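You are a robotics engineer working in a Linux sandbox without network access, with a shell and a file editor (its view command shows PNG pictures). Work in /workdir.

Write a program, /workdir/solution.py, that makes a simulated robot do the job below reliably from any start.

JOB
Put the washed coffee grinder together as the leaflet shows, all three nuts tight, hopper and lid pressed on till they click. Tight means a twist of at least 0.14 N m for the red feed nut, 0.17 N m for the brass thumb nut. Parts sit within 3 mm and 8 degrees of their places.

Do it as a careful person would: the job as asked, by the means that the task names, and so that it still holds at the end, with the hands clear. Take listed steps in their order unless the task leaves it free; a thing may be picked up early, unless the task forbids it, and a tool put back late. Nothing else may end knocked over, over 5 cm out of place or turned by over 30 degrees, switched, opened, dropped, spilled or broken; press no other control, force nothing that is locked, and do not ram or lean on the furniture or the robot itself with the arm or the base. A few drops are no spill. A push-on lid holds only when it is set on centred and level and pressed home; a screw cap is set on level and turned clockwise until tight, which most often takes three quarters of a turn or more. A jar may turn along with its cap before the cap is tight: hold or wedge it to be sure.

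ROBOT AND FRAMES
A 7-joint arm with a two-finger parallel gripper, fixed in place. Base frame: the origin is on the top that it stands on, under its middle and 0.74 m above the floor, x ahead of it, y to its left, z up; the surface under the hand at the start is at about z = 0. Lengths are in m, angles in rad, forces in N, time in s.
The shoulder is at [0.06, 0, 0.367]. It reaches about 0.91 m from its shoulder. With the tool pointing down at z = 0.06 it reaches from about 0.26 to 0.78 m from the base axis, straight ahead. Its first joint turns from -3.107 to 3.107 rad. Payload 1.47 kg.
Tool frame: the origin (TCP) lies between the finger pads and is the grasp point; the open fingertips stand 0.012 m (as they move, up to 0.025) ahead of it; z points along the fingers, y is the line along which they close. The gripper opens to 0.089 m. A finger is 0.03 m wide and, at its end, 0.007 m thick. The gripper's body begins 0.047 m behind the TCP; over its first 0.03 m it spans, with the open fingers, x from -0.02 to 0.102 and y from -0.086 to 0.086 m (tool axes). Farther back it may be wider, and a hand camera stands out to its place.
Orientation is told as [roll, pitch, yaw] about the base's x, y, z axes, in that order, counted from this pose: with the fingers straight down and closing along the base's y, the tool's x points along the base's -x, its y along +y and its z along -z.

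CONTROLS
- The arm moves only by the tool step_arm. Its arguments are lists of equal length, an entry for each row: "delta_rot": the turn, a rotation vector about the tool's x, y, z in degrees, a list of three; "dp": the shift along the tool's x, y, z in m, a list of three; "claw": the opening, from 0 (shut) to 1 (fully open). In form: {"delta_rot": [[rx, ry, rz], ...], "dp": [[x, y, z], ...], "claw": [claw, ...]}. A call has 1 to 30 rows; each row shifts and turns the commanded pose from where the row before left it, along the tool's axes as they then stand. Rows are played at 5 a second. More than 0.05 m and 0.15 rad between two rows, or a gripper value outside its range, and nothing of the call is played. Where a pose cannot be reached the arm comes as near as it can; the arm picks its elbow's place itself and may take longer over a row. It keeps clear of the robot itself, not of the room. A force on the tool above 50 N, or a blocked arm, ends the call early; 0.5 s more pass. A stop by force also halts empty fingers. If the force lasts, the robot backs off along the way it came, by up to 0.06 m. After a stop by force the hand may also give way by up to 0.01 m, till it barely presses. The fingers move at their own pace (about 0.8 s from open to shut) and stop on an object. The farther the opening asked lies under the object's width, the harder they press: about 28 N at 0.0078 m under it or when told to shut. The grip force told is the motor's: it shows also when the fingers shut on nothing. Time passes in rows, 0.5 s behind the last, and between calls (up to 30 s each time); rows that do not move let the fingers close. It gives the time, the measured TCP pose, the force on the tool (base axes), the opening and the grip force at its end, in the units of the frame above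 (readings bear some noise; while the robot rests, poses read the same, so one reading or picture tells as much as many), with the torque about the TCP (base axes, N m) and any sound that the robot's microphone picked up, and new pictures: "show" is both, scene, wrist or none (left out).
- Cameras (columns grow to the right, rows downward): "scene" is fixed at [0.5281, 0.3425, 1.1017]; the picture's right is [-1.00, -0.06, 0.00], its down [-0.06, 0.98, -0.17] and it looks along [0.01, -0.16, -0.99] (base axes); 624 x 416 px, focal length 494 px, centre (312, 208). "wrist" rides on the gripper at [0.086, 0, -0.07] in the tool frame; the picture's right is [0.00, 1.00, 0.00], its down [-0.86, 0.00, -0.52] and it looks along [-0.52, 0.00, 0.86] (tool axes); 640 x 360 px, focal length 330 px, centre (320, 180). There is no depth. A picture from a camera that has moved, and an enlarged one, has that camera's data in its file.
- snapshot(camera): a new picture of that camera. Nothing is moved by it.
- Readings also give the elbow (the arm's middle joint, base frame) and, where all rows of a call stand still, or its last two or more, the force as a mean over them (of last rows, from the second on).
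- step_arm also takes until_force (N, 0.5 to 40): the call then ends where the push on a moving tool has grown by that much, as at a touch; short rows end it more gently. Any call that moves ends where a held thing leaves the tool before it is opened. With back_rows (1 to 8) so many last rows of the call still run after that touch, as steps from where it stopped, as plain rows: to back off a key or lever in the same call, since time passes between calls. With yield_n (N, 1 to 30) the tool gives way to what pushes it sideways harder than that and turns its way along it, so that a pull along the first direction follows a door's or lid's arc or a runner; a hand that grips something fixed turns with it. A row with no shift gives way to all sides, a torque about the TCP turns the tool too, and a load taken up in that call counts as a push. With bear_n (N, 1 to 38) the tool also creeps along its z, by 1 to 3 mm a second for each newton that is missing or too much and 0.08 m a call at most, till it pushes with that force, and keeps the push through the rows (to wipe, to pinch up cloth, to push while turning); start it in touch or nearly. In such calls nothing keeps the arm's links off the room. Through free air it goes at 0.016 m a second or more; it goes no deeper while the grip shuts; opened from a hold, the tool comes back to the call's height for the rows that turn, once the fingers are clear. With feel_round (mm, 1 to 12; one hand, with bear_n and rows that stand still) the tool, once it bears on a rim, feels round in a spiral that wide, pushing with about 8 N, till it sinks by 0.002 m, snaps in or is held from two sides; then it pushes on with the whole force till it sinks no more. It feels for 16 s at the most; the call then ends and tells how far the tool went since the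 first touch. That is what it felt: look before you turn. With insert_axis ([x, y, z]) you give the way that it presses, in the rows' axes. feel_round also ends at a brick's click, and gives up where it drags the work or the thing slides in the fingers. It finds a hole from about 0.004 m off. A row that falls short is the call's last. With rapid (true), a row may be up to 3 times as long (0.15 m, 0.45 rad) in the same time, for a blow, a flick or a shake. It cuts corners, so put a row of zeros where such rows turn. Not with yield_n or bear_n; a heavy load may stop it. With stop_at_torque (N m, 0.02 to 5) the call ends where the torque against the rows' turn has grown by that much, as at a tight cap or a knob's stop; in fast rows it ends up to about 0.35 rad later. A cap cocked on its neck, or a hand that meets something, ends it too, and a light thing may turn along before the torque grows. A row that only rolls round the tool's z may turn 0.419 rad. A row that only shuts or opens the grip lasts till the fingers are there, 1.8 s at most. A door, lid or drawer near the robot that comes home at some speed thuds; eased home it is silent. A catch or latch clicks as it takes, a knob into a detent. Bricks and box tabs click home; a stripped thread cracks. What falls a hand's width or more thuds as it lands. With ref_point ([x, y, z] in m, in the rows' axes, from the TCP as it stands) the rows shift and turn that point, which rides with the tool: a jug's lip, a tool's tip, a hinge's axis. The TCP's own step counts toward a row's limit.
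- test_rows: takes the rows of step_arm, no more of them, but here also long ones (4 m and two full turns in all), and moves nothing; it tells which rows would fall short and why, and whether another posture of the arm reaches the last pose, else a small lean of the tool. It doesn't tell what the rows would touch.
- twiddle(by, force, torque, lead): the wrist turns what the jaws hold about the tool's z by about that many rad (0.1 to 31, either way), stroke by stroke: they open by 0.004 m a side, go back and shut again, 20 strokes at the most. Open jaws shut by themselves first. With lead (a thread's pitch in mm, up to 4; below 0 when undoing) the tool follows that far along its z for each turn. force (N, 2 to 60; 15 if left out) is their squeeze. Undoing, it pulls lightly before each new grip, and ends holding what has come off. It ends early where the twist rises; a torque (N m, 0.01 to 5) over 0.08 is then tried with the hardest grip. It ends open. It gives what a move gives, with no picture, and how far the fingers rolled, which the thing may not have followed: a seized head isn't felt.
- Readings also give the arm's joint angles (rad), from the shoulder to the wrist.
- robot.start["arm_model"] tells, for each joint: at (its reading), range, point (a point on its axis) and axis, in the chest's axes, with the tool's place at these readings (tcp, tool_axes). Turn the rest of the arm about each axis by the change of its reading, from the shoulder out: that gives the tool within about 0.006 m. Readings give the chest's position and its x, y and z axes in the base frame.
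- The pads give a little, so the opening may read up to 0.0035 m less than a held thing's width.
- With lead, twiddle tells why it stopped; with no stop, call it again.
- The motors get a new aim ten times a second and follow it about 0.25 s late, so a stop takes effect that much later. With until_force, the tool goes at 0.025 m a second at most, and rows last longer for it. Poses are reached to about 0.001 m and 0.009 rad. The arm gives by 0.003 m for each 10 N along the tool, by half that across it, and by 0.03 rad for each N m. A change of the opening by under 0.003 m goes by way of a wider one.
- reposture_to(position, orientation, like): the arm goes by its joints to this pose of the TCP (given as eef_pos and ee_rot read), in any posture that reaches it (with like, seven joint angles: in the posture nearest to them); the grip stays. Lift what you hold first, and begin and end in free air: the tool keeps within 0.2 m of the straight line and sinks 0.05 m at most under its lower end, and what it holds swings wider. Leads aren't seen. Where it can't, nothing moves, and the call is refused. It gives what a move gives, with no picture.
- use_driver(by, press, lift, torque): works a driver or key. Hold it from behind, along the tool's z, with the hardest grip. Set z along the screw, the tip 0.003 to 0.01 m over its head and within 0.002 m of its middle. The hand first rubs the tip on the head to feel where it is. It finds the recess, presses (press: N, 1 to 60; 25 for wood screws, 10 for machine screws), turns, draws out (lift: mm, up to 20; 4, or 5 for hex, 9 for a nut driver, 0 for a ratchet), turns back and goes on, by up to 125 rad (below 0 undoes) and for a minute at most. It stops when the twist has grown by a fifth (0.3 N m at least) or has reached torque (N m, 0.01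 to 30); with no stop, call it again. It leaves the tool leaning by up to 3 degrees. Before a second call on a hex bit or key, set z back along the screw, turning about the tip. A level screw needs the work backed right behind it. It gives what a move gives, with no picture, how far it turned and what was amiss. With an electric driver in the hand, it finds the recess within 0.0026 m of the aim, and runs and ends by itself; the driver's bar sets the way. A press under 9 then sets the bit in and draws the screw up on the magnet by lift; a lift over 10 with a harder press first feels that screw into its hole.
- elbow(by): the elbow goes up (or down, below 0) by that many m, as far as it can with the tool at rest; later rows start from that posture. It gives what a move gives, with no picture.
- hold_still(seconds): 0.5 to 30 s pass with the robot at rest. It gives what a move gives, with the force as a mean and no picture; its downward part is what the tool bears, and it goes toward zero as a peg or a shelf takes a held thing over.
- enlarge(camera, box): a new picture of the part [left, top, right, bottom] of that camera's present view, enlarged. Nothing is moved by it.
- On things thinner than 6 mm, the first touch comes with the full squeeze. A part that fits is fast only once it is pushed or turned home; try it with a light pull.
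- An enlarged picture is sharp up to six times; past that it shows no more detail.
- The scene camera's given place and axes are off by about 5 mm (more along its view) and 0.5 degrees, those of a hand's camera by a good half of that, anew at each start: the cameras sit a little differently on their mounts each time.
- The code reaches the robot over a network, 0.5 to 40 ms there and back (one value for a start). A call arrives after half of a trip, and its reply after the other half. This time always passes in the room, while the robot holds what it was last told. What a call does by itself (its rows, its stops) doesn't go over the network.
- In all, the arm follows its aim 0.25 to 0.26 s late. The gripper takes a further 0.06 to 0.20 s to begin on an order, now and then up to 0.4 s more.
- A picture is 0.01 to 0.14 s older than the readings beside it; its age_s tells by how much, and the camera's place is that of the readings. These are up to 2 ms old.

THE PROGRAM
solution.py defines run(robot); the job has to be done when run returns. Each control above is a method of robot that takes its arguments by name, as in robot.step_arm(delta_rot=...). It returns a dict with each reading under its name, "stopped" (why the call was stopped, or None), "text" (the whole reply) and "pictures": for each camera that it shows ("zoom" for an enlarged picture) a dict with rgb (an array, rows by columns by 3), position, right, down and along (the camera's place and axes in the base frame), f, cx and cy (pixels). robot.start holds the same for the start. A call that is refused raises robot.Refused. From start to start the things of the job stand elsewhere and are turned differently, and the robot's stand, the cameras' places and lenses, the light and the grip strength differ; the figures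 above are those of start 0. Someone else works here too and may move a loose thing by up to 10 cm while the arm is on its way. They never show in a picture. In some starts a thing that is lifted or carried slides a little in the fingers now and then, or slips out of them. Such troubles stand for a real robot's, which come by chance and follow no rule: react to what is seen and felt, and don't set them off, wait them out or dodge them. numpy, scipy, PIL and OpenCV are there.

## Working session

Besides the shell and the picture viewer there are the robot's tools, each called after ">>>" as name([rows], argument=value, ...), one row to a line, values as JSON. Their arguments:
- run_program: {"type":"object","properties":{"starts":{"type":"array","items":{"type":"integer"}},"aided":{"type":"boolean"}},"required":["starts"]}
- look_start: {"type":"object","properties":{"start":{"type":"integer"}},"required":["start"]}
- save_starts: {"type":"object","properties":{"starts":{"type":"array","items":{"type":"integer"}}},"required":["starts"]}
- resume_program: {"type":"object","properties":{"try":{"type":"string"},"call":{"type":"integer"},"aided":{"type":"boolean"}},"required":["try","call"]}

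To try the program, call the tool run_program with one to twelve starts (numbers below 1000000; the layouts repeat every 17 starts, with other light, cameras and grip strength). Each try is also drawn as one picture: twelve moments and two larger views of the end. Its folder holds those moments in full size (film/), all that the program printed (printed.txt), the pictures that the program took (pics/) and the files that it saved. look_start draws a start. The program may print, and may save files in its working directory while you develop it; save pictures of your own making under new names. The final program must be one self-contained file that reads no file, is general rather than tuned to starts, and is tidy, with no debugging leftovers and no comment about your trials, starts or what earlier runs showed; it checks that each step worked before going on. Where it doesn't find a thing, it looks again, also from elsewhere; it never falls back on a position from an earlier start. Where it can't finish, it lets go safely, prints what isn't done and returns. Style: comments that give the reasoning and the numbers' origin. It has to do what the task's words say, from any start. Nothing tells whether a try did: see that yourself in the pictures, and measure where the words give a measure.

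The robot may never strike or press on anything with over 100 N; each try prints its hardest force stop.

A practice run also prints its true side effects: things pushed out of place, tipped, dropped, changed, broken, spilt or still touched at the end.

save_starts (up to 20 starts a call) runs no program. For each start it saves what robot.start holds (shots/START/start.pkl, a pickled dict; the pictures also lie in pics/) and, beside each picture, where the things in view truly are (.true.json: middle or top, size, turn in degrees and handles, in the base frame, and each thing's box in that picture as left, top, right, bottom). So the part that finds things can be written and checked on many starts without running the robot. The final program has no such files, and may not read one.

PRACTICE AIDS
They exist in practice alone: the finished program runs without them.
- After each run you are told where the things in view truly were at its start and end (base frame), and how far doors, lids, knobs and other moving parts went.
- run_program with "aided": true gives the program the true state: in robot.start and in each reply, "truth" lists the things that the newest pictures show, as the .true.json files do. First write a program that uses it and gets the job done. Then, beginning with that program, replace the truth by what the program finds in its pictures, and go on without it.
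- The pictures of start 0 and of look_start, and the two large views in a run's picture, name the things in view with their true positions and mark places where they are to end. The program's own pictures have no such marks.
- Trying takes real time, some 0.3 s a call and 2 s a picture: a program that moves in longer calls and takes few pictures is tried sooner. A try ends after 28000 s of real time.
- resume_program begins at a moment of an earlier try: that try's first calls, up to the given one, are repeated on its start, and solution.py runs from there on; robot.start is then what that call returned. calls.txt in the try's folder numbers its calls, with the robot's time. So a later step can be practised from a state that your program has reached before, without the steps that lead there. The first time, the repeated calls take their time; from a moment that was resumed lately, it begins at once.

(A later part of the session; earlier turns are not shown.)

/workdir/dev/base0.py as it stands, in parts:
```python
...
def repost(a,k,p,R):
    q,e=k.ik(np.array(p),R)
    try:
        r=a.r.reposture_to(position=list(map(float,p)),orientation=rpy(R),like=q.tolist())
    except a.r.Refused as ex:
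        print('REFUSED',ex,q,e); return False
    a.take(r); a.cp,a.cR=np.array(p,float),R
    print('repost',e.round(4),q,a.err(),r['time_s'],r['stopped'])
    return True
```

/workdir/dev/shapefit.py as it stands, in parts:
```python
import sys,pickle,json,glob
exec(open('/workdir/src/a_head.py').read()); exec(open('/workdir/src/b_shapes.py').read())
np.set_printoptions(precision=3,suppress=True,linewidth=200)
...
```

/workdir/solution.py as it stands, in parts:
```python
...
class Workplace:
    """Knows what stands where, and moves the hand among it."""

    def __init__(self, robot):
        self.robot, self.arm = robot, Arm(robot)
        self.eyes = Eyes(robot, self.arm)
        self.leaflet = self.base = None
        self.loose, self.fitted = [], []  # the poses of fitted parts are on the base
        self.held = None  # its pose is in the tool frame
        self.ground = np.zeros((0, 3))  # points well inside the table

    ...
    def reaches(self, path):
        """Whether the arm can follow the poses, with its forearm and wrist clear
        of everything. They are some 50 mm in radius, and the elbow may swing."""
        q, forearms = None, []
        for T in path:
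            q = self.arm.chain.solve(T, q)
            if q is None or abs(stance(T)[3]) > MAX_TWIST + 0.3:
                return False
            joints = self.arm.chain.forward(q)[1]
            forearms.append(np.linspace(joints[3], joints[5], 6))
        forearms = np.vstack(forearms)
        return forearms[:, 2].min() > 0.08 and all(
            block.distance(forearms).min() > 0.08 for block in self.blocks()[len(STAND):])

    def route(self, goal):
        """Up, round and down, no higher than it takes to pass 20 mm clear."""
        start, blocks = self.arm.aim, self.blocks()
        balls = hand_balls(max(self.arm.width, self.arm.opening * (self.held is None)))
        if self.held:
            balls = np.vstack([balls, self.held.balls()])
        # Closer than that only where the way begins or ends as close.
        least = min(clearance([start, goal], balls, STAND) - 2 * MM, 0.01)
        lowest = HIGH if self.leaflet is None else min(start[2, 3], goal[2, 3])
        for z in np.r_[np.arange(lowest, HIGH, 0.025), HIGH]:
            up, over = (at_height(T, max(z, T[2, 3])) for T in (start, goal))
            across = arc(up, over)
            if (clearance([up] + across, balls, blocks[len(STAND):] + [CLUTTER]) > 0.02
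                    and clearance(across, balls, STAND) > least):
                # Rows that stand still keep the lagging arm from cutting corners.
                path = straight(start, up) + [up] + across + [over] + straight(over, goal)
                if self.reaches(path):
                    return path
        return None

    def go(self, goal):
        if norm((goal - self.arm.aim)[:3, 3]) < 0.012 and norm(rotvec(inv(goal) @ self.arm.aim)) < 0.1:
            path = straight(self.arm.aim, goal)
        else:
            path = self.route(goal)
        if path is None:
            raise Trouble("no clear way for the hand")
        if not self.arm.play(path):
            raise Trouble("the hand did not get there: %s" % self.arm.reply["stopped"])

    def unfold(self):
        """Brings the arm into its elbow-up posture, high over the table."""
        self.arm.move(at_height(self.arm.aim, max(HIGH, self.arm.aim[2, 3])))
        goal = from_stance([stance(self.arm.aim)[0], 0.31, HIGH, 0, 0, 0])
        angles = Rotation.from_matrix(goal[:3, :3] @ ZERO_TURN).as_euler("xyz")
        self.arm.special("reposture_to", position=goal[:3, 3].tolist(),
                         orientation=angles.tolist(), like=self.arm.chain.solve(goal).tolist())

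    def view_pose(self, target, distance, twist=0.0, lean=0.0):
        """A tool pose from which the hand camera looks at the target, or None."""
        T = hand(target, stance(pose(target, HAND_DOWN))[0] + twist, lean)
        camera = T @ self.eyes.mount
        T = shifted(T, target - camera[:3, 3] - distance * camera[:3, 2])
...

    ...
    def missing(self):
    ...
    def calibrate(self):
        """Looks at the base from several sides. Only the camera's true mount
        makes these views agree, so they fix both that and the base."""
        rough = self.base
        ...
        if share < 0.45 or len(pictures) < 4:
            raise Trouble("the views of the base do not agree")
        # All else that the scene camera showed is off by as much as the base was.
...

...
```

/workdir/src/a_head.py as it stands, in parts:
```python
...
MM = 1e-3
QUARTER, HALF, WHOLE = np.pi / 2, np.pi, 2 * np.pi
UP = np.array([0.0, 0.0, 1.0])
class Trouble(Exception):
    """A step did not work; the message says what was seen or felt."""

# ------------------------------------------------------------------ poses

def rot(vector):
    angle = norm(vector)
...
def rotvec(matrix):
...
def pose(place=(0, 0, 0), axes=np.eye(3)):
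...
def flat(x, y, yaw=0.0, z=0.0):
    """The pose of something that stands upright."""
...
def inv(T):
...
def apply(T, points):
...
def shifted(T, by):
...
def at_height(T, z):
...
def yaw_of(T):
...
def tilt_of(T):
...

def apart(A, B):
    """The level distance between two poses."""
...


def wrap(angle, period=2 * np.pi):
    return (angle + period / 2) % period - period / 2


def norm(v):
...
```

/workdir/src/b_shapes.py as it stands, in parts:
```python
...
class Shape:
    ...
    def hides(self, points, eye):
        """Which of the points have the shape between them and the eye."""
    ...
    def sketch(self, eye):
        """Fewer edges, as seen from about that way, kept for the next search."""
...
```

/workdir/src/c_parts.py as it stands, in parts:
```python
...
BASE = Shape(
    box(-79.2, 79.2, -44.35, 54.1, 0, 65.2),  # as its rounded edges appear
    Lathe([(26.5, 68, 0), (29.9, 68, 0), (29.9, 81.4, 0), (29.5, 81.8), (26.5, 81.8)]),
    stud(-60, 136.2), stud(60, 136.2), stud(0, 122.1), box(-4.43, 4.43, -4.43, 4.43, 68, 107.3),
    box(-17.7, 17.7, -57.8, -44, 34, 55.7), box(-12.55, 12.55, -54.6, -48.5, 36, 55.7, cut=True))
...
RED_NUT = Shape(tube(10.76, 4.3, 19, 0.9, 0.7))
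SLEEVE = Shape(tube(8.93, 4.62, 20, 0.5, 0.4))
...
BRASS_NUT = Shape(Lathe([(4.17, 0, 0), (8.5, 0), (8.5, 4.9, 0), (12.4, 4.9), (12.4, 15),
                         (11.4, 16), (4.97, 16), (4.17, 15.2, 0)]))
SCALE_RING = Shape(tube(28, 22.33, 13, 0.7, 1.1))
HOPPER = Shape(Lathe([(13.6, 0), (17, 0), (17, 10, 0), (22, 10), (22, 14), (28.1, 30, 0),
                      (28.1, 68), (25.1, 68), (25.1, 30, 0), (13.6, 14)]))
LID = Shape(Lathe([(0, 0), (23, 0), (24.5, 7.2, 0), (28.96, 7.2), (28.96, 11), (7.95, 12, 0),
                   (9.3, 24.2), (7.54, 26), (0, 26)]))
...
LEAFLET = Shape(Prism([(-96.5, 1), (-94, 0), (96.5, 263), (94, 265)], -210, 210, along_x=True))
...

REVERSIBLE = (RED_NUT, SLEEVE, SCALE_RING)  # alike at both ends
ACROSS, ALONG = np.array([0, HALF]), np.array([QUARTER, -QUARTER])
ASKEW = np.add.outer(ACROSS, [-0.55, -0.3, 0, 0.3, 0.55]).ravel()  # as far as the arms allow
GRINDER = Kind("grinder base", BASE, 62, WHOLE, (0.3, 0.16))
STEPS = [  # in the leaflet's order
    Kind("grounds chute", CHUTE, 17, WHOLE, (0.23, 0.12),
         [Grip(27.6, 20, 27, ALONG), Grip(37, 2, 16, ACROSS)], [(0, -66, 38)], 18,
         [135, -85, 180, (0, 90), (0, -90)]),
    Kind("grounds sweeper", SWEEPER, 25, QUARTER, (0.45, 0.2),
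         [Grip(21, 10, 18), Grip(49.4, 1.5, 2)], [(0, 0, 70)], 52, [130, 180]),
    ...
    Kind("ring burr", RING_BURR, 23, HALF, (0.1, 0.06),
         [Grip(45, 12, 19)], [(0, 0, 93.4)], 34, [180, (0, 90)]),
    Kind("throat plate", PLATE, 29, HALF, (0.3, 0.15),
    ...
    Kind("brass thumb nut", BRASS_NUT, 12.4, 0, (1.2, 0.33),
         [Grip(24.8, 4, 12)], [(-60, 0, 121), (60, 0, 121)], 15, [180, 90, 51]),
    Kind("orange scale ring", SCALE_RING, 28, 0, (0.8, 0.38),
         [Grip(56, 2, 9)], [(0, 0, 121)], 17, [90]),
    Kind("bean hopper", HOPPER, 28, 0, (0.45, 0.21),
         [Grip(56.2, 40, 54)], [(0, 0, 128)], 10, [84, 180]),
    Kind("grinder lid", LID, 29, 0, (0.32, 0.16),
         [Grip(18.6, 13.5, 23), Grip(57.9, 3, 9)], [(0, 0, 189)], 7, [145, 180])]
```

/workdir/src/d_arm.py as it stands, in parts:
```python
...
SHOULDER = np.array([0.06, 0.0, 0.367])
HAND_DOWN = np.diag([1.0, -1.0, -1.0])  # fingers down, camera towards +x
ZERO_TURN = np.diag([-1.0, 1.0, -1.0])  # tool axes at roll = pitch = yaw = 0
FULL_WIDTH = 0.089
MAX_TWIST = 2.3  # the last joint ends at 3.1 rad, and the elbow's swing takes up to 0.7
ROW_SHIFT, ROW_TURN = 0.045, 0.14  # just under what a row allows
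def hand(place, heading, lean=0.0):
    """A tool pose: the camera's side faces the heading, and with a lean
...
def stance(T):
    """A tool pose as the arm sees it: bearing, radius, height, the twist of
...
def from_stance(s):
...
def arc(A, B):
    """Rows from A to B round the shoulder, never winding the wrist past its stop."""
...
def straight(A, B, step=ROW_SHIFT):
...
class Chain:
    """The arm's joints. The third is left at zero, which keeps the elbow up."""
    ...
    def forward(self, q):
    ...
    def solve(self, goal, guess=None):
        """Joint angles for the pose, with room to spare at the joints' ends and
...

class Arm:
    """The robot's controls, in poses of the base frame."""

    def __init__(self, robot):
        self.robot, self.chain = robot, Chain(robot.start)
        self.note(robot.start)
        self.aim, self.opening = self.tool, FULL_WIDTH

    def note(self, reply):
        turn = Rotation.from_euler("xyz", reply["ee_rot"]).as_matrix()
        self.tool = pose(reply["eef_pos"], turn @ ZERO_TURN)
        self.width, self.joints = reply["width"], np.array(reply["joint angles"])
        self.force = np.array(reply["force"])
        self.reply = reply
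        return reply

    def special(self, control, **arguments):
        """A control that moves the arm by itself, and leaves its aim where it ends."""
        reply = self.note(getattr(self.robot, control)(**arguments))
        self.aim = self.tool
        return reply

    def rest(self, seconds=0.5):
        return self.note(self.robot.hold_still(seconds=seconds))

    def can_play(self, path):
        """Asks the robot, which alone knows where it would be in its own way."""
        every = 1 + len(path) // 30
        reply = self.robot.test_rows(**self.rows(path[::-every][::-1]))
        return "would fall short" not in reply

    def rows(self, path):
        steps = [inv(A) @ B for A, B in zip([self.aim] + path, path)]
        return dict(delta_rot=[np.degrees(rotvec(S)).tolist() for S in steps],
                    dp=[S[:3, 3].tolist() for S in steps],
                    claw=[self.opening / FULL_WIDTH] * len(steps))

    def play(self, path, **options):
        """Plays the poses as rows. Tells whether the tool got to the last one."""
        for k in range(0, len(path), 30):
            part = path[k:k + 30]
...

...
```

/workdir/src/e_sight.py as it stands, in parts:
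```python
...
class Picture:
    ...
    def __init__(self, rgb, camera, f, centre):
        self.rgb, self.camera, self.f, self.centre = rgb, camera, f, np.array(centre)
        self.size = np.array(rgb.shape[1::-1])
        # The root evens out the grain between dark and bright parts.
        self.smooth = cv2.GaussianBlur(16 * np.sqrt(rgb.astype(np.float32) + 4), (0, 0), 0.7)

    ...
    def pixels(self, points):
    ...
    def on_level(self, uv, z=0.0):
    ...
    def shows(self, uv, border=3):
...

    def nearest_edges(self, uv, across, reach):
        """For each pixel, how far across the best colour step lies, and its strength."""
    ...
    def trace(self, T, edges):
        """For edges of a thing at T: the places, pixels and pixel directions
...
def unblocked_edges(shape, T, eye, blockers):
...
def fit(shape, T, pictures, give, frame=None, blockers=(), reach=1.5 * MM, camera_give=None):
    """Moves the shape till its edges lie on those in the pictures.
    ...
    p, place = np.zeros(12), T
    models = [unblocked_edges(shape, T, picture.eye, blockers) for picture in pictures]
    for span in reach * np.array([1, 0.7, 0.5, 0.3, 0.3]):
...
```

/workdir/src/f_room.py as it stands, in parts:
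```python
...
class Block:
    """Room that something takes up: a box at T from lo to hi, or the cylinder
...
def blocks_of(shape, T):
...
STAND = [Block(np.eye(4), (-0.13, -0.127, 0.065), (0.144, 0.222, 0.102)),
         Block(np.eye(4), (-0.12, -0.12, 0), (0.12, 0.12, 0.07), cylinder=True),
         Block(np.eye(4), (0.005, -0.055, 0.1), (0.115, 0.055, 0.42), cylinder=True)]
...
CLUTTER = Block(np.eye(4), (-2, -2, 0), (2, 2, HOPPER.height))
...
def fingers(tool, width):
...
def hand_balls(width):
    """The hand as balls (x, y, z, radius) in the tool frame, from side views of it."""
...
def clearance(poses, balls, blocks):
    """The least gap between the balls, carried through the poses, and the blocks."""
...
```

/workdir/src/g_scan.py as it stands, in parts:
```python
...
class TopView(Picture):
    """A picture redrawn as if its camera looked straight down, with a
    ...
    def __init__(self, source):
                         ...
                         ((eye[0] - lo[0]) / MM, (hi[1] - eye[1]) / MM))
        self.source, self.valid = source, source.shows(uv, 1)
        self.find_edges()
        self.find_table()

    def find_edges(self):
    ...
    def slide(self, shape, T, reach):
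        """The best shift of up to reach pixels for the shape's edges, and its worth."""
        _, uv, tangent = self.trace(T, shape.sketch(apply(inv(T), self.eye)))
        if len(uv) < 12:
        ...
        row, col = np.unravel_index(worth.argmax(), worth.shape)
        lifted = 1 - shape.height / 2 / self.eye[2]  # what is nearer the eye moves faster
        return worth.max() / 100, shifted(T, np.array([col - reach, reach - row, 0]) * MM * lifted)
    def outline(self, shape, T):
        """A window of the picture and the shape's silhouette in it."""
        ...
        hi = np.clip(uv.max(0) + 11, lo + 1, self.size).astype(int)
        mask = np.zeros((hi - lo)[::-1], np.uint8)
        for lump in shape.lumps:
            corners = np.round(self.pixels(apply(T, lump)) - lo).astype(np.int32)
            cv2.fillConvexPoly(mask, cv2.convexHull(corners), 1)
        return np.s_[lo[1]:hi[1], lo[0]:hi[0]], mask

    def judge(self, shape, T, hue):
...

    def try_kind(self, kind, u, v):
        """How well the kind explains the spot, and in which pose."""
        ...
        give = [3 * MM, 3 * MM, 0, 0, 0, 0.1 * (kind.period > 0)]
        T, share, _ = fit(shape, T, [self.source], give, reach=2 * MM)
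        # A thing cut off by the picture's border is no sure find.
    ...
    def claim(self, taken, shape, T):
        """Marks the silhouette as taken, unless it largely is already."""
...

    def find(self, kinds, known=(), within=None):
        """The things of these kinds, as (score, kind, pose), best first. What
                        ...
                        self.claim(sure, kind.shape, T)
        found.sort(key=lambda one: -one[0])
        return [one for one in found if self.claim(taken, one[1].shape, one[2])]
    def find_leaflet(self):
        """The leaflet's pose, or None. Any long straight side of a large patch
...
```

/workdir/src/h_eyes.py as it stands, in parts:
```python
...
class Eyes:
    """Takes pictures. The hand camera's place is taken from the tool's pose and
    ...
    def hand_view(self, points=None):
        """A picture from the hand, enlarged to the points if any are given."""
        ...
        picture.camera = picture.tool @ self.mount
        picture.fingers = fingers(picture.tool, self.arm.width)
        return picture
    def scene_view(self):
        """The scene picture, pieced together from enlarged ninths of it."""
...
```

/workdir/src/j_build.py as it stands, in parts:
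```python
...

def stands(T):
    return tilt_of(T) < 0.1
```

View /tmp/a.png

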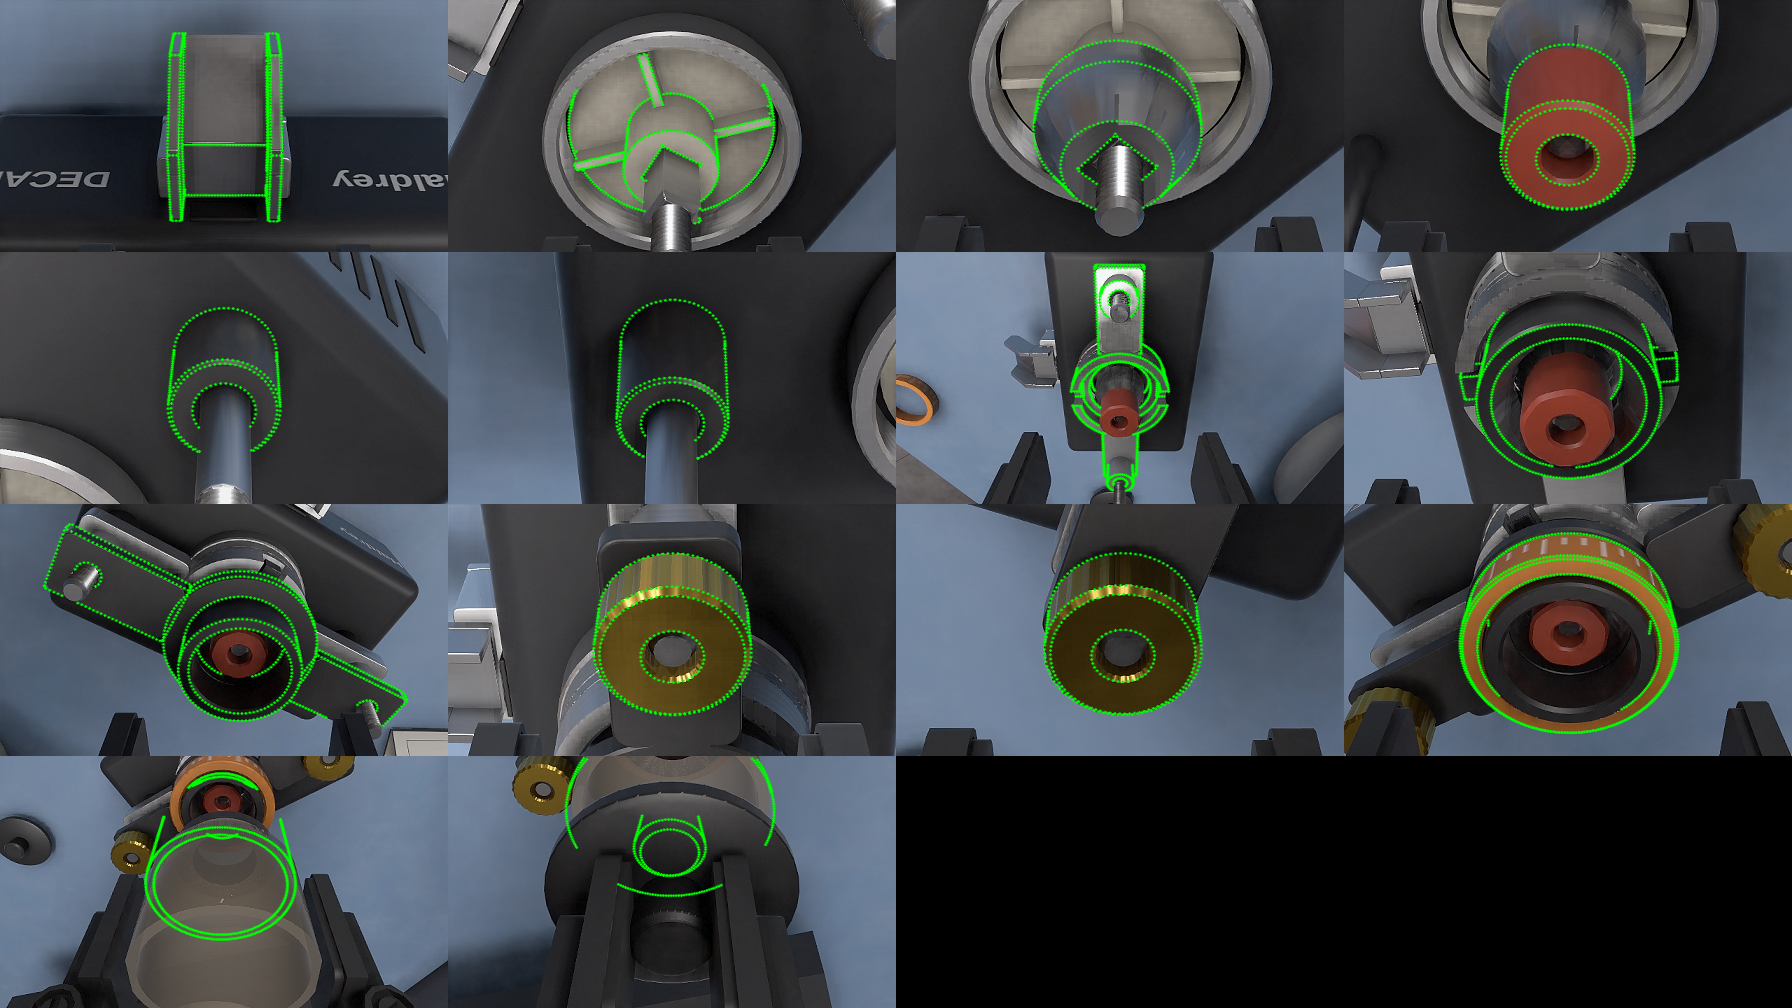

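```bash
cd /workdir; mkdir -p old; cp -r src old/src_015; python3 - <<'E'
def sub(f,a,b,n=1):
    s=open(f).read(); assert s.count(a)>=1,(f,a); open(f,'w').write(s.replace(a,b) if n==0 else s.replace(a,b,n))
# parts
f='src/c_parts.py'
sub(f,'[(0, 0, 93.4)]','[(0, 0, 94)]')
sub(f,'[(-60, 0, 121), (60, 0, 121)], 15,','[(-60, 0, 121.5), (60, 0, 121.5)], 15,')
sub(f,'[(0, 0, 121)], 17,','[(0, 0, 121.5)], 17,')
sub(f,'[(0, 0, 128)]','[(0, 0, 128.5)]'); sub(f,'[(0, 0, 189)]','[(0, 0, 189.5)]')
sub(f,'REVERSIBLE = (RED_NUT, SLEEVE, SCALE_RING)  # alike at both ends\n','REVERSIBLE = (RED_NUT, SLEEVE, SCALE_RING)  # alike at both ends\nTHREADED, CLICKING = (RED_NUT, BRASS_NUT), (HOPPER, LID)\n')
sub('src/a_head.py','''def apart(A, B):''','''def stands(T):
    return tilt_of(T) < 0.1


def apart(A, B):''')
sub('src/a_head.py','''

# ------------------------------------------------------------------ poses''','''

class Slipped(Trouble):
    """The part has left the fingers."""


# ------------------------------------------------------------------ poses''')
# sight
f='src/e_sight.py'
sub(f,'''        self.size = np.array(rgb.shape[1::-1])
''','''        self.size = np.array(rgb.shape[1::-1])
        self.in_front = []  # (shape, pose) of the fingers, where they are in view
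''')
sub(f,'''    models = [unblocked_edges(shape, T, picture.eye, blockers) for picture in pictures]''','''    models = [unblocked_edges(shape, T, picture.eye, [*blockers, *picture.in_front])
              for picture in pictures]''')
sub(f,'''    def nearest_edges(''','''    def silhouette(self, shape, T, corner=(0, 0), size=None):
        """A mask of the shape, for the whole picture or a window of it."""
        mask = np.zeros((self.size if size is None else size)[::-1], np.uint8)
        for lump in shape.lumps:
            corners = np.round(self.pixels(apply(T, lump)) - corner).astype(np.int32)
            cv2.fillConvexPoly(mask, cv2.convexHull(corners), 1)
        return mask

    def nearest_edges(''')
sub('src/h_eyes.py','picture.fingers = fingers','picture.in_front = fingers')
# scan
f='src/g_scan.py'
sub(f,'''        self.source, self.valid = source, source.shows(uv, 1)
''','''        self.source, self.valid = source, source.shows(uv, 1)
        for shape, T in source.in_front:
            self.valid &= cv2.remap(source.silhouette(shape, T), uv, None, cv2.INTER_NEAREST) == 0
''')
sub(f,'''        _, uv, tangent = self.trace(T, shape.sketch(''','''        points, uv, tangent = self.trace(T, shape.sketch(''')
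sub(f,'''1 - shape.height / 2 / self.eye[2]  #''','''1 - points[:, 2].mean() / self.eye[2]  #''')
sub(f,'''        mask = np.zeros((hi - lo)[::-1], np.uint8)
        for lump in shape.lumps:
            corners = np.round(self.pixels(apply(T, lump)) - lo).astype(np.int32)
            cv2.fillConvexPoly(mask, cv2.convexHull(corners), 1)
        return np.s_[lo[1]:hi[1], lo[0]:hi[0]], mask
''','''        return np.s_[lo[1]:hi[1], lo[0]:hi[0]], self.silhouette(shape, T, lo, hi - lo)
''')
s=open(f).read(); a=s.index('    def try_kind('); b=s.index('        T, share, _ = fit(shape, T, [self.source]')
s=s[:a]+'''    def try_kind(self, kind, rest, u, v):
        """How well the kind, resting that way, explains the spot, and in which pose."""
        shape = kind.shape
        weight = apply(rest, shape.weight)
        middle = self.on_level((u, v), weight[2])
        period = kind.period if abs(rest[2, 2]) > 0.99 else WHOLE
        yaws = np.arange(0, period + 1e-6, np.clip(3 * MM / shape.radius, 0.05, 0.2))
        reach = int(4 + 0.55 * min(kind.core / MM, 45))
        rest = shifted(rest, -weight * [1, 1, 0])
        worth, T = max((self.slide(shape, flat(*middle[:2], yaw) @ rest, reach) for yaw in yaws),
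                       key=lambda tried: tried[0])
        if worth < 0.25:
            return 0.0, T
        give = [3 * MM, 3 * MM, 0, 0, 0, 0.1 * (period > 0)]
'''+s[b:]
a=s.index('    def find(self'); b=s.index('        found.sort(')
s=s[:a]+'''    def find(self, kinds, known=(), within=None, fallen=False):
        """The things of these kinds, as (score, kind, pose), best first. What
        the known (shape, pose) pairs explain is passed over, and with within =
        (pose, distance) so is all that lies farther from there. Unless they
        may have fallen, the things are taken to stand upright."""
        taken, found = np.zeros(self.bare.shape, bool), []
        for shape, T in known:
            window, mask = self.outline(shape, T)
            taken[window] |= mask > 0
        sure = taken.copy()
        for u, v, radius in self.spots():
            if sure[v, u] or within and apart(pose(self.on_level((u, v))), within[0]) > within[1]:
                continue
            for kind in kinds:
                if not (0.2 if fallen else 0.5) * kind.core < radius * MM < 1.4 * kind.core + 7 * MM:
                    continue
                for rest in kind.rests if fallen else kind.rests[:1]:
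                    score, T = self.try_kind(kind, rest, u, v)
                    if score > 0.42:
                        found.append((score, kind, T))
                    if score > 0.72:
                        self.claim(sure, kind.shape, T)
'''+s[b:]
open(f,'w').write(s)
# arm
f='src/d_arm.py'
s=open(f).read(); a=s.index('class Arm:')
s=s[:a]+'''class Arm:
    """The robot's controls, in poses of the base frame."""

    def __init__(self, robot):
        self.robot, self.chain, self.heard = robot, Chain(robot.start), ""
        self.note(robot.start)
        self.aim, self.opening = self.tool, FULL_WIDTH

    def note(self, reply):
        turn = Rotation.from_euler("xyz", reply["ee_rot"]).as_matrix()
        self.tool = pose(reply["eef_pos"], turn @ ZERO_TURN)
        self.width, self.joints = reply["width"], np.array(reply["joint angles"])
        self.stopped = reply.get("stopped") or ""
        self.heard += reply.get("heard", "")
        self.reply = reply

    def call(self, control, **arguments):
        try:
            self.note(getattr(self.robot, control)(**arguments))
        except self.robot.Refused as refusal:
            raise Trouble("the robot refused: %s" % refusal) from None
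        if "left the tool" in self.stopped:
            self.aim = self.tool
            raise Slipped("it has slipped out of the fingers")

    def special(self, control, **arguments):
        """A control that moves the arm by itself, and leaves its aim where it ends."""
        self.call(control, **arguments)
        self.aim = self.tool

    def rest(self):
        self.call("hold_still", seconds=0.5)

    def can_play(self, path):
        """Asks the robot, which alone knows where it would be in its own way."""
        every = 1 + len(path) // 30
        try:
            return "would fall short" not in self.robot.test_rows(
                **self.rows(path[::-every][::-1]))
        except self.robot.Refused:
            return False

    def rows(self, path):
        steps = [inv(A) @ B for A, B in zip([self.aim] + path, path)]
        return dict(delta_rot=[np.degrees(rotvec(S)).tolist() for S in steps],
                    dp=[S[:3, 3].tolist() for S in steps],
                    claw=[self.opening / FULL_WIDTH] * len(steps))

    def play(self, path, **options):
        """Plays the poses as rows. Tells whether the tool got to the last one."""
        for k in range(0, len(path), 30):
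            part = path[k:k + 30]
            self.call("step_arm", **self.rows(part), show="none", **options)
            # The aim stays as commanded, unless the call was cut short.
            if self.stopped or not close(part[-1], self.tool, 6 * MM, 0.04):
                self.aim = self.tool
                return False
            self.aim = part[-1]
        return True

    def move(self, goal, step=ROW_SHIFT, **options):
        return self.play(straight(self.aim, goal, step), **options)

    def lower(self, z, force=5.0, step=2 * MM):
        """Straight down to that height or to a touch; tells whether it touched."""
        goal = at_height(self.aim, z)
        touched = not self.move(goal, step, until_force=force)
        if touched and apart(goal, self.tool) < 3 * MM:
            self.aim = at_height(goal, self.tool[2, 3])  # a touch leaves the aim on its line
        return touched

    def bear(self, force, **options):
        """Creeps straight down till the tool pushes with that force."""
        line = self.aim
        self.special("step_arm", **self.rows([line] * 2), show="none", bear_n=force,
                     insert_axis=(line[:3, :3].T @ -UP).tolist(), **options)

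    def settle(self, goal):
        """The joints stick by up to 1 mm, so aim past the goal by what is missing."""
        for _ in range(4):
            shift, turn = (goal - self.tool)[:3, 3], rotvec(goal @ inv(self.tool))
            if norm(shift[:2]) < 0.35 * MM and abs(shift[2]) < MM and norm(turn) < 0.006:
                break
            self.move(pose(self.aim[:3, 3] + 0.7 * shift, rot(0.7 * turn) @ self.aim[:3, :3]))

    def unwind(self, joint):
        """Rolls the hand till the last joint is back at that angle."""
        by = joint - self.joints[6]
        rows = int(abs(by) / 0.4) + 1
        self.play([self.aim @ flat(0, 0, by * k / rows) for k in range(1, rows + 1)])

    def grip(self, opening):
        self.opening = float(np.clip(opening, 0, FULL_WIDTH))
        self.play([self.aim] * 4)

'''
open(f,'w').write(s)
sub('src/a_head.py','''def wrap(angle''','''def close(A, B, shift, turn):
    return norm((A - B)[:3, 3]) < shift and norm(rotvec(inv(A) @ B)) < turn


def wrap(angle''')
E
cat > src/i_job.py <<'E'

# -------------------------------------------------------------- workplace

HIGH = 0.37  # a TCP height that clears the leaflet with any part in hand
SURE = 0.55  # share of edges found: 0.7 or more if a part is there, under 0.4 if not


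class Thing:
    """A part at a pose. One that is in doubt may lie quite another way."""

    def __init__(self, kind, T, grip=None, doubt=False):
        self.kind, self.pose, self.grip, self.doubt = kind, T, grip, doubt

    def points(self):
        return apply(self.pose, self.kind.shape.points)

    def balls(self):
        return np.pad(self.points()[::3], [(0, 0), (0, 1)])


def best_fit(shape, guesses, pictures, give, **options):
    """The pose and the share of found edges for the guess that fits best."""
    return max((fit(shape, T, pictures, give, **options)[:2] for T in guesses),
               key=lambda result: result[1])


class Workplace:
    """Knows what stands where, and moves the hand among it."""

    def __init__(self, robot):
        self.arm = Arm(robot)
        self.eyes = Eyes(robot, self.arm)
        self.leaflet = self.base = None
        self.loose, self.fitted = [], []  # the poses of fitted parts are on the base
        self.held = None  # its pose is in the tool frame
        self.ground = np.zeros((0, 3))  # points well inside the table

    # ---- moving

    def grinder(self):
        if self.base is None:
            return []
        return [(BASE, self.base)] + [(t.kind.shape, self.base @ t.pose) for t in self.fitted]

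    def standing(self, *but):
        things = [(t.kind.shape, t.pose) for t in self.loose if t not in but]
        return things + self.grinder() + [(LEAFLET, self.leaflet)] * (self.leaflet is not None)

    def blocks(self, *but):
        return STAND + [b for shape, T in self.standing(*but) for b in blocks_of(shape, T)]

    def reaches(self, path):
        """Whether the arm can follow the poses, with its forearm and wrist clear
        of everything. They are some 50 mm in radius, and the elbow may swing."""
        q, forearms = None, []
        for T in path:
            q = self.arm.chain.solve(T, q)
            if q is None or abs(stance(T)[3]) > MAX_TWIST + 0.3:
                return False
            joints = self.arm.chain.forward(q)[1]
            forearms.append(np.linspace(joints[3], joints[5], 6))
        forearms = np.vstack(forearms)
        return forearms[:, 2].min() > 0.08 and all(
            block.distance(forearms).min() > 0.08 for block in self.blocks()[len(STAND):])

    def route(self, goal):
        """Up, round and down, no higher than it takes to pass 20 mm clear."""
        start, blocks = self.arm.aim, self.blocks()[len(STAND):] + [CLUTTER]
        balls = hand_balls(max(self.arm.width, self.arm.opening * (self.held is None)))
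        if self.held:
            balls = np.vstack([balls, self.held.balls()])
        if self.base is not None:
            # The base may have been moved by 0.1 m too; its studs are cleared by 8 mm.
            blocks.append(Block(self.base, (-0.17, -0.11, 0), (0.17, 0.11, BASE.height - 0.012)))
        # Closer than 10 mm to the stand only where the way begins or ends as close.
        least = min(clearance([start, goal], balls, STAND) - 2 * MM, 0.01)
        lowest = HIGH if self.leaflet is None else min(start[2, 3], goal[2, 3])
        for z in np.r_[np.arange(lowest, HIGH, 0.015), HIGH]:
            up, over = (at_height(T, max(z, T[2, 3])) for T in (start, goal))
            across = arc(up, over)
            if (clearance([up] + across, balls, blocks) > 0.02
                    and clearance(across, balls, STAND) > least):
                # Rows that stand still keep the lagging arm from cutting corners.
                path = straight(start, up) + [up] + across + [over] + straight(over, goal)
                if self.reaches(path):
                    return path
        return None

    def can_go(self, goal, *then):
        route = self.route(goal)
        return route is not None and self.arm.can_play(route + list(then))

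    def go(self, goal):
        arm = self.arm
        path = straight(arm.aim, goal) if close(arm.aim, goal, 0.012, 0.1) else self.route(goal)
        if path is None:
            raise Trouble("there is no clear way for the hand")
        if not arm.play(path):
            raise Trouble("the hand did not get there: %s" % (arm.stopped or "it fell short"))
        if not close(arm.aim, arm.tool, 1.5 * MM, 0.012):
            arm.aim = arm.tool  # touches shift the robot's own aim a little; follow it

    def unfold(self):
        """Brings the arm into its elbow-up posture, high over the table."""
        arm = self.arm
        arm.move(at_height(arm.aim, max(HIGH, arm.aim[2, 3])))
        goal = from_stance([stance(arm.aim)[0], 0.31, HIGH, 0, 0, 0])
        angles = Rotation.from_matrix(goal[:3, :3] @ ZERO_TURN).as_euler("xyz")
        arm.special("reposture_to", position=goal[:3, 3].tolist(), orientation=angles.tolist(),
                    like=arm.chain.solve(goal).tolist())

    def view_pose(self, target, distance, twist, lean):
        """A tool pose from which the hand camera looks at the target, or None."""
        T = hand(target, stance(pose(target, HAND_DOWN))[0] + twist, lean)
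        camera = T @ self.eyes.mount
        T = shifted(T, target - camera[:3, 3] - distance * camera[:3, 2])
        if self.reaches([T]) and clearance([T], hand_balls(FULL_WIDTH), self.blocks()) > 0.022:
            return T
        return None

    def viewpoints(self, target, distance):
        """Takes the hand camera to one side of the target after another, some 25
        degrees apart at least. The steepest view comes first."""
        taken = []
        for farther, lean, twist in itertools.product(
                (0, 0.08), (0.3, 0, 0.6, 0.9, -0.3, 1.2), (0, 1.5, -1.5, 0.8, -0.8, 2.2, -2.2)):
            goal = self.view_pose(target, distance + farther, twist, lean)
            if goal is None:
                continue
            along, eye = (goal @ self.eyes.mount)[:3, 2:].T
            hidden = any(shape.hides(apply(inv(T), [target]), apply(inv(T), eye))[0]
                         for shape, T in self.standing() if shape in (BASE, LEAFLET))
            if not hidden and all(along @ other < 0.9 for other in taken) and self.can_go(goal):
                taken.append(along)
                self.go(goal)
                yield

    def close_ups(self, target, radius, count=2):
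        """Pictures of all within that radius of the target, from different sides."""
        around = target + radius * np.vstack([np.eye(3), -np.eye(3)])
        sides = itertools.islice(self.viewpoints(target, 0.19 + radius / 2), count)
        return [self.eyes.hand_view(around) for _ in sides]

    def views(self, around):
        """Pictures of the table from both cameras, spreading out from that point.
        The arm hides another part of it from the scene camera each time."""
        left = [p for p in self.ground if 0.25 < norm(p[:2] - SHOULDER[:2]) < 0.75]
        point, distance = around * [1, 1, 0] + 0.01 * UP, 0.3
        while point is not None:
            for _ in itertools.islice(self.viewpoints(point, distance), 2 if distance < 0.4 else 1):
                yield self.eyes.hand_view()
                yield self.eyes.scene_view()
            point, distance = min(left, key=lambda p: norm((p - around)[:2]), default=None), 0.47
            left = [p for p in left if norm(p - point) > 0.2]

    # ---- looking

    def take_in(self, picture, within=None, sought=None):
        """Notes what the picture shows of the things that stand on the table.
        New ones of the sought kind are left to the caller."""
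        view = TopView(picture)
        if self.leaflet is None:
            self.leaflet = view.find_leaflet()
        done = [t.kind for t in self.fitted + [self.held] if t]
        kinds = [k for k in STEPS if done.count(k) < len(k.seats)]
        upright = [t for t in self.loose if stands(t.pose) and t.pose[2, 3] < 0.01]
        seen = []
        for score, kind, T in view.find(kinds + [GRINDER] * (self.base is None),
                                        self.standing(*upright), within):
            if kind is GRINDER:
                self.base = T if self.base is None else self.base
                continue
            others = sorted((t for t in upright if t.kind is kind and t not in seen),
                            key=lambda t: apart(t.pose, T))
            if others and apart(others[0].pose, T) < 0.02:
                thing = others[0]
            elif ([t.kind for t in self.loose] + done).count(kind) < len(kind.seats):
                if kind is sought:
                    continue
                thing = Thing(kind, T, doubt=kind in self.lost)
                self.loose.append(thing)
            elif others and score > 0.7 and apart(others[0].pose, T) < 0.13:
                thing = others[0]  # someone has moved it
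            else:
                continue
            thing.pose = T
            seen.append(thing)
        return view

    def survey(self):
        view = self.take_in(self.eyes.scene_view())
        inner = cv2.erode(view.table.astype(np.uint8), np.ones((141, 141), np.uint8), borderValue=0)
        self.ground = view.on_level(np.argwhere(inner[::20, ::20])[:, ::-1] * 20.0)
        views = self.views(self.arm.tool[:3, 3])
        while self.base is None or self.leaflet is None:
            picture = next(views, None)
            if picture is None:
                raise Trouble("the base and the leaflet are not both to be seen")
            self.take_in(picture)

    def find_base(self):
        """Finds the base in the hand camera's view, roughly."""
        for _ in itertools.islice(self.viewpoints(self.base[:3, 3] + 0.15 * UP, 0.3), 3):
            found = TopView(self.eyes.hand_view()).find([GRINDER], within=(self.base, 0.2))
            if found:
                self.base = found[0][2]
                return
        raise Trouble("the base is not to be seen near where it was")

    def calibrate(self):
        """Looks at the base from several sides. Only the camera's true mount
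        makes these views agree, so they fix both that and the base."""
        rough, pictures = self.base, []
        self.find_base()
        for twist, lean in ((0, 0.35), (2.1, 0), (-2.1, 0)):
            goals = (self.view_pose(apply(self.base, (0, 0, 0.09)), distance, twist, lean)
                     for distance in (0.2, 0.24, 0.28))
            goal = next((T for T in goals if T is not None), None)
            if goal is not None:
                self.go(goal)
                pictures.append(self.eyes.hand_view(apply(self.base, np.vstack(BASE.lumps[1:]))))
                self.fit_mount(pictures, 5 * MM)
        # With the shaft where a held part will be, errors cancel just there.
        for twist in (-2.3, -0.8, 0.8, 2.3):
            goal = hand(apply(self.base, (0, 0, 0.165)), stance(self.base)[0] + twist)
            if clearance([goal], hand_balls(FULL_WIDTH), self.blocks()) > 0.01 and self.can_go(goal):
                self.go(goal)
                pictures.append(self.eyes.hand_view(
                    apply(self.base, np.vstack([BASE.lumps[1], BASE.lumps[4]]))))
                self.fit_mount(pictures, 2.5 * MM)
        if len(pictures) < 4 or self.fit_mount(pictures, 1.5 * MM) < SURE:
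            raise Trouble("the views of the base do not agree")
        # All else that the scene camera showed is off by as much as the base was,
        # unless that is more than the camera's error and the base has been moved.
        error = (rough - self.base)[:3, 3] * (apart(rough, self.base) < 0.03)
        self.eyes.scene_error += error
        self.ground -= error
        self.leaflet = shifted(self.leaflet, -error)
        for thing in self.loose:
            thing.pose = shifted(thing.pose, -error)

    def fit_mount(self, pictures, reach):
        # The mount is told to about 3 mm across the view, 7 along it and 6 mrad.
        self.base, share, change = fit(
            BASE, self.base, pictures, [3 * MM, 3 * MM, 0, 0, 0, 0.03], reach=reach,
            camera_give=[3 * MM, 3 * MM, 7 * MM, 0.006, 0.006, 0.006])
        self.eyes.mount = self.eyes.mount @ change
        for picture in pictures:
            picture.camera = picture.tool @ self.eyes.mount
        return share

    def fit_base(self, pictures):
        """The base's pose and the share of its edges found, past all that is on it."""
        for picture in pictures if self.held else []:
            picture.in_front.append((self.held.kind.shape, picture.tool @ self.held.pose))
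        return fit(BASE, self.base, pictures, [3 * MM, 3 * MM, 0, 0, 0, 0.03],
                   blockers=self.grinder()[1:], reach=3 * MM)[:2]

    def base_stayed(self):
        """Checks from where the hand is that the base has not been moved, and
        measures it anew if it seems so."""
        T, share = self.fit_base([self.eyes.hand_view()])
        if share > SURE and close(T, self.base, 1.5 * MM, 0.02):
            return True
        before = self.base
        self.find_base()
        if close(self.base, before, 4 * MM, 0.06):
            self.base = before
        T, share = self.fit_base(self.close_ups(self.base[:3, 3] + 0.145 * UP, 0.08, 3))
        if share < 0.4:
            raise Trouble("the base cannot be measured")
        self.base = before if close(T, before, 0.7 * MM, 0.008) else T
        return False

    def examine(self, kind, T):
        """Finds out how a part lies that may have fallen. Returns it, or None
        if close pictures from two sides do not show it."""
        shape, middle = kind.shape, apply(T, kind.shape.weight)
        pictures, guesses = self.close_ups(middle, shape.radius + 0.035), [T]
        for picture in pictures:
            view = TopView(picture)
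            spots = [spot[:2] for spot in view.spots()] + [view.pixels(middle)]
            u, v = min(spots, key=lambda spot: norm(spot - view.pixels(middle)) or 30)
            guesses += [view.try_kind(kind, rest, u, v)[1] for rest in kind.rests]
        # It may lean on something, or rest a little otherwise than reckoned.
        T, share = best_fit(shape, guesses, pictures, [3 * MM, 3 * MM, MM, 0.04, 0.04, 0.15],
                            blockers=self.standing(), reach=2.5 * MM)
        if share < SURE:
            return None
        if shape in REVERSIBLE and T[2, 2] < -0.5:
            T = T @ pose((0, 0, shape.height), HAND_DOWN)
        return Thing(kind, flat(*T[:2, 3], yaw_of(T)) if stands(T) else T)

    def look_for(self, kind):
        """Finds a part that is not where it was, however it lies."""
        tried = []
        for picture in self.views(self.lost.get(kind, self.arm.tool[:3, 3])):
            view = self.take_in(picture, sought=kind)
            for _, _, T in view.find([kind], self.standing(), fallen=True):
                if all(apart(T, other) > 0.015 for other in tried):
                    tried.append(T)
                    thing = self.examine(kind, T)
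                    if thing is not None:
                        self.loose.append(thing)
                        return thing
        raise Trouble("the %s is nowhere to be seen" % kind.name)

E
python3 - <<'E'
f='/workdir/src/i_job.py'
s=open(f).read()
s=s.replace('''        self.ground = np.zeros((0, 3))''','''        self.lost = {}  # for a kind of which a part went astray: where that was
        self.ground = np.zeros((0, 3))''')
open(f,'w').write(s)
E
```

```text
(no output)
```

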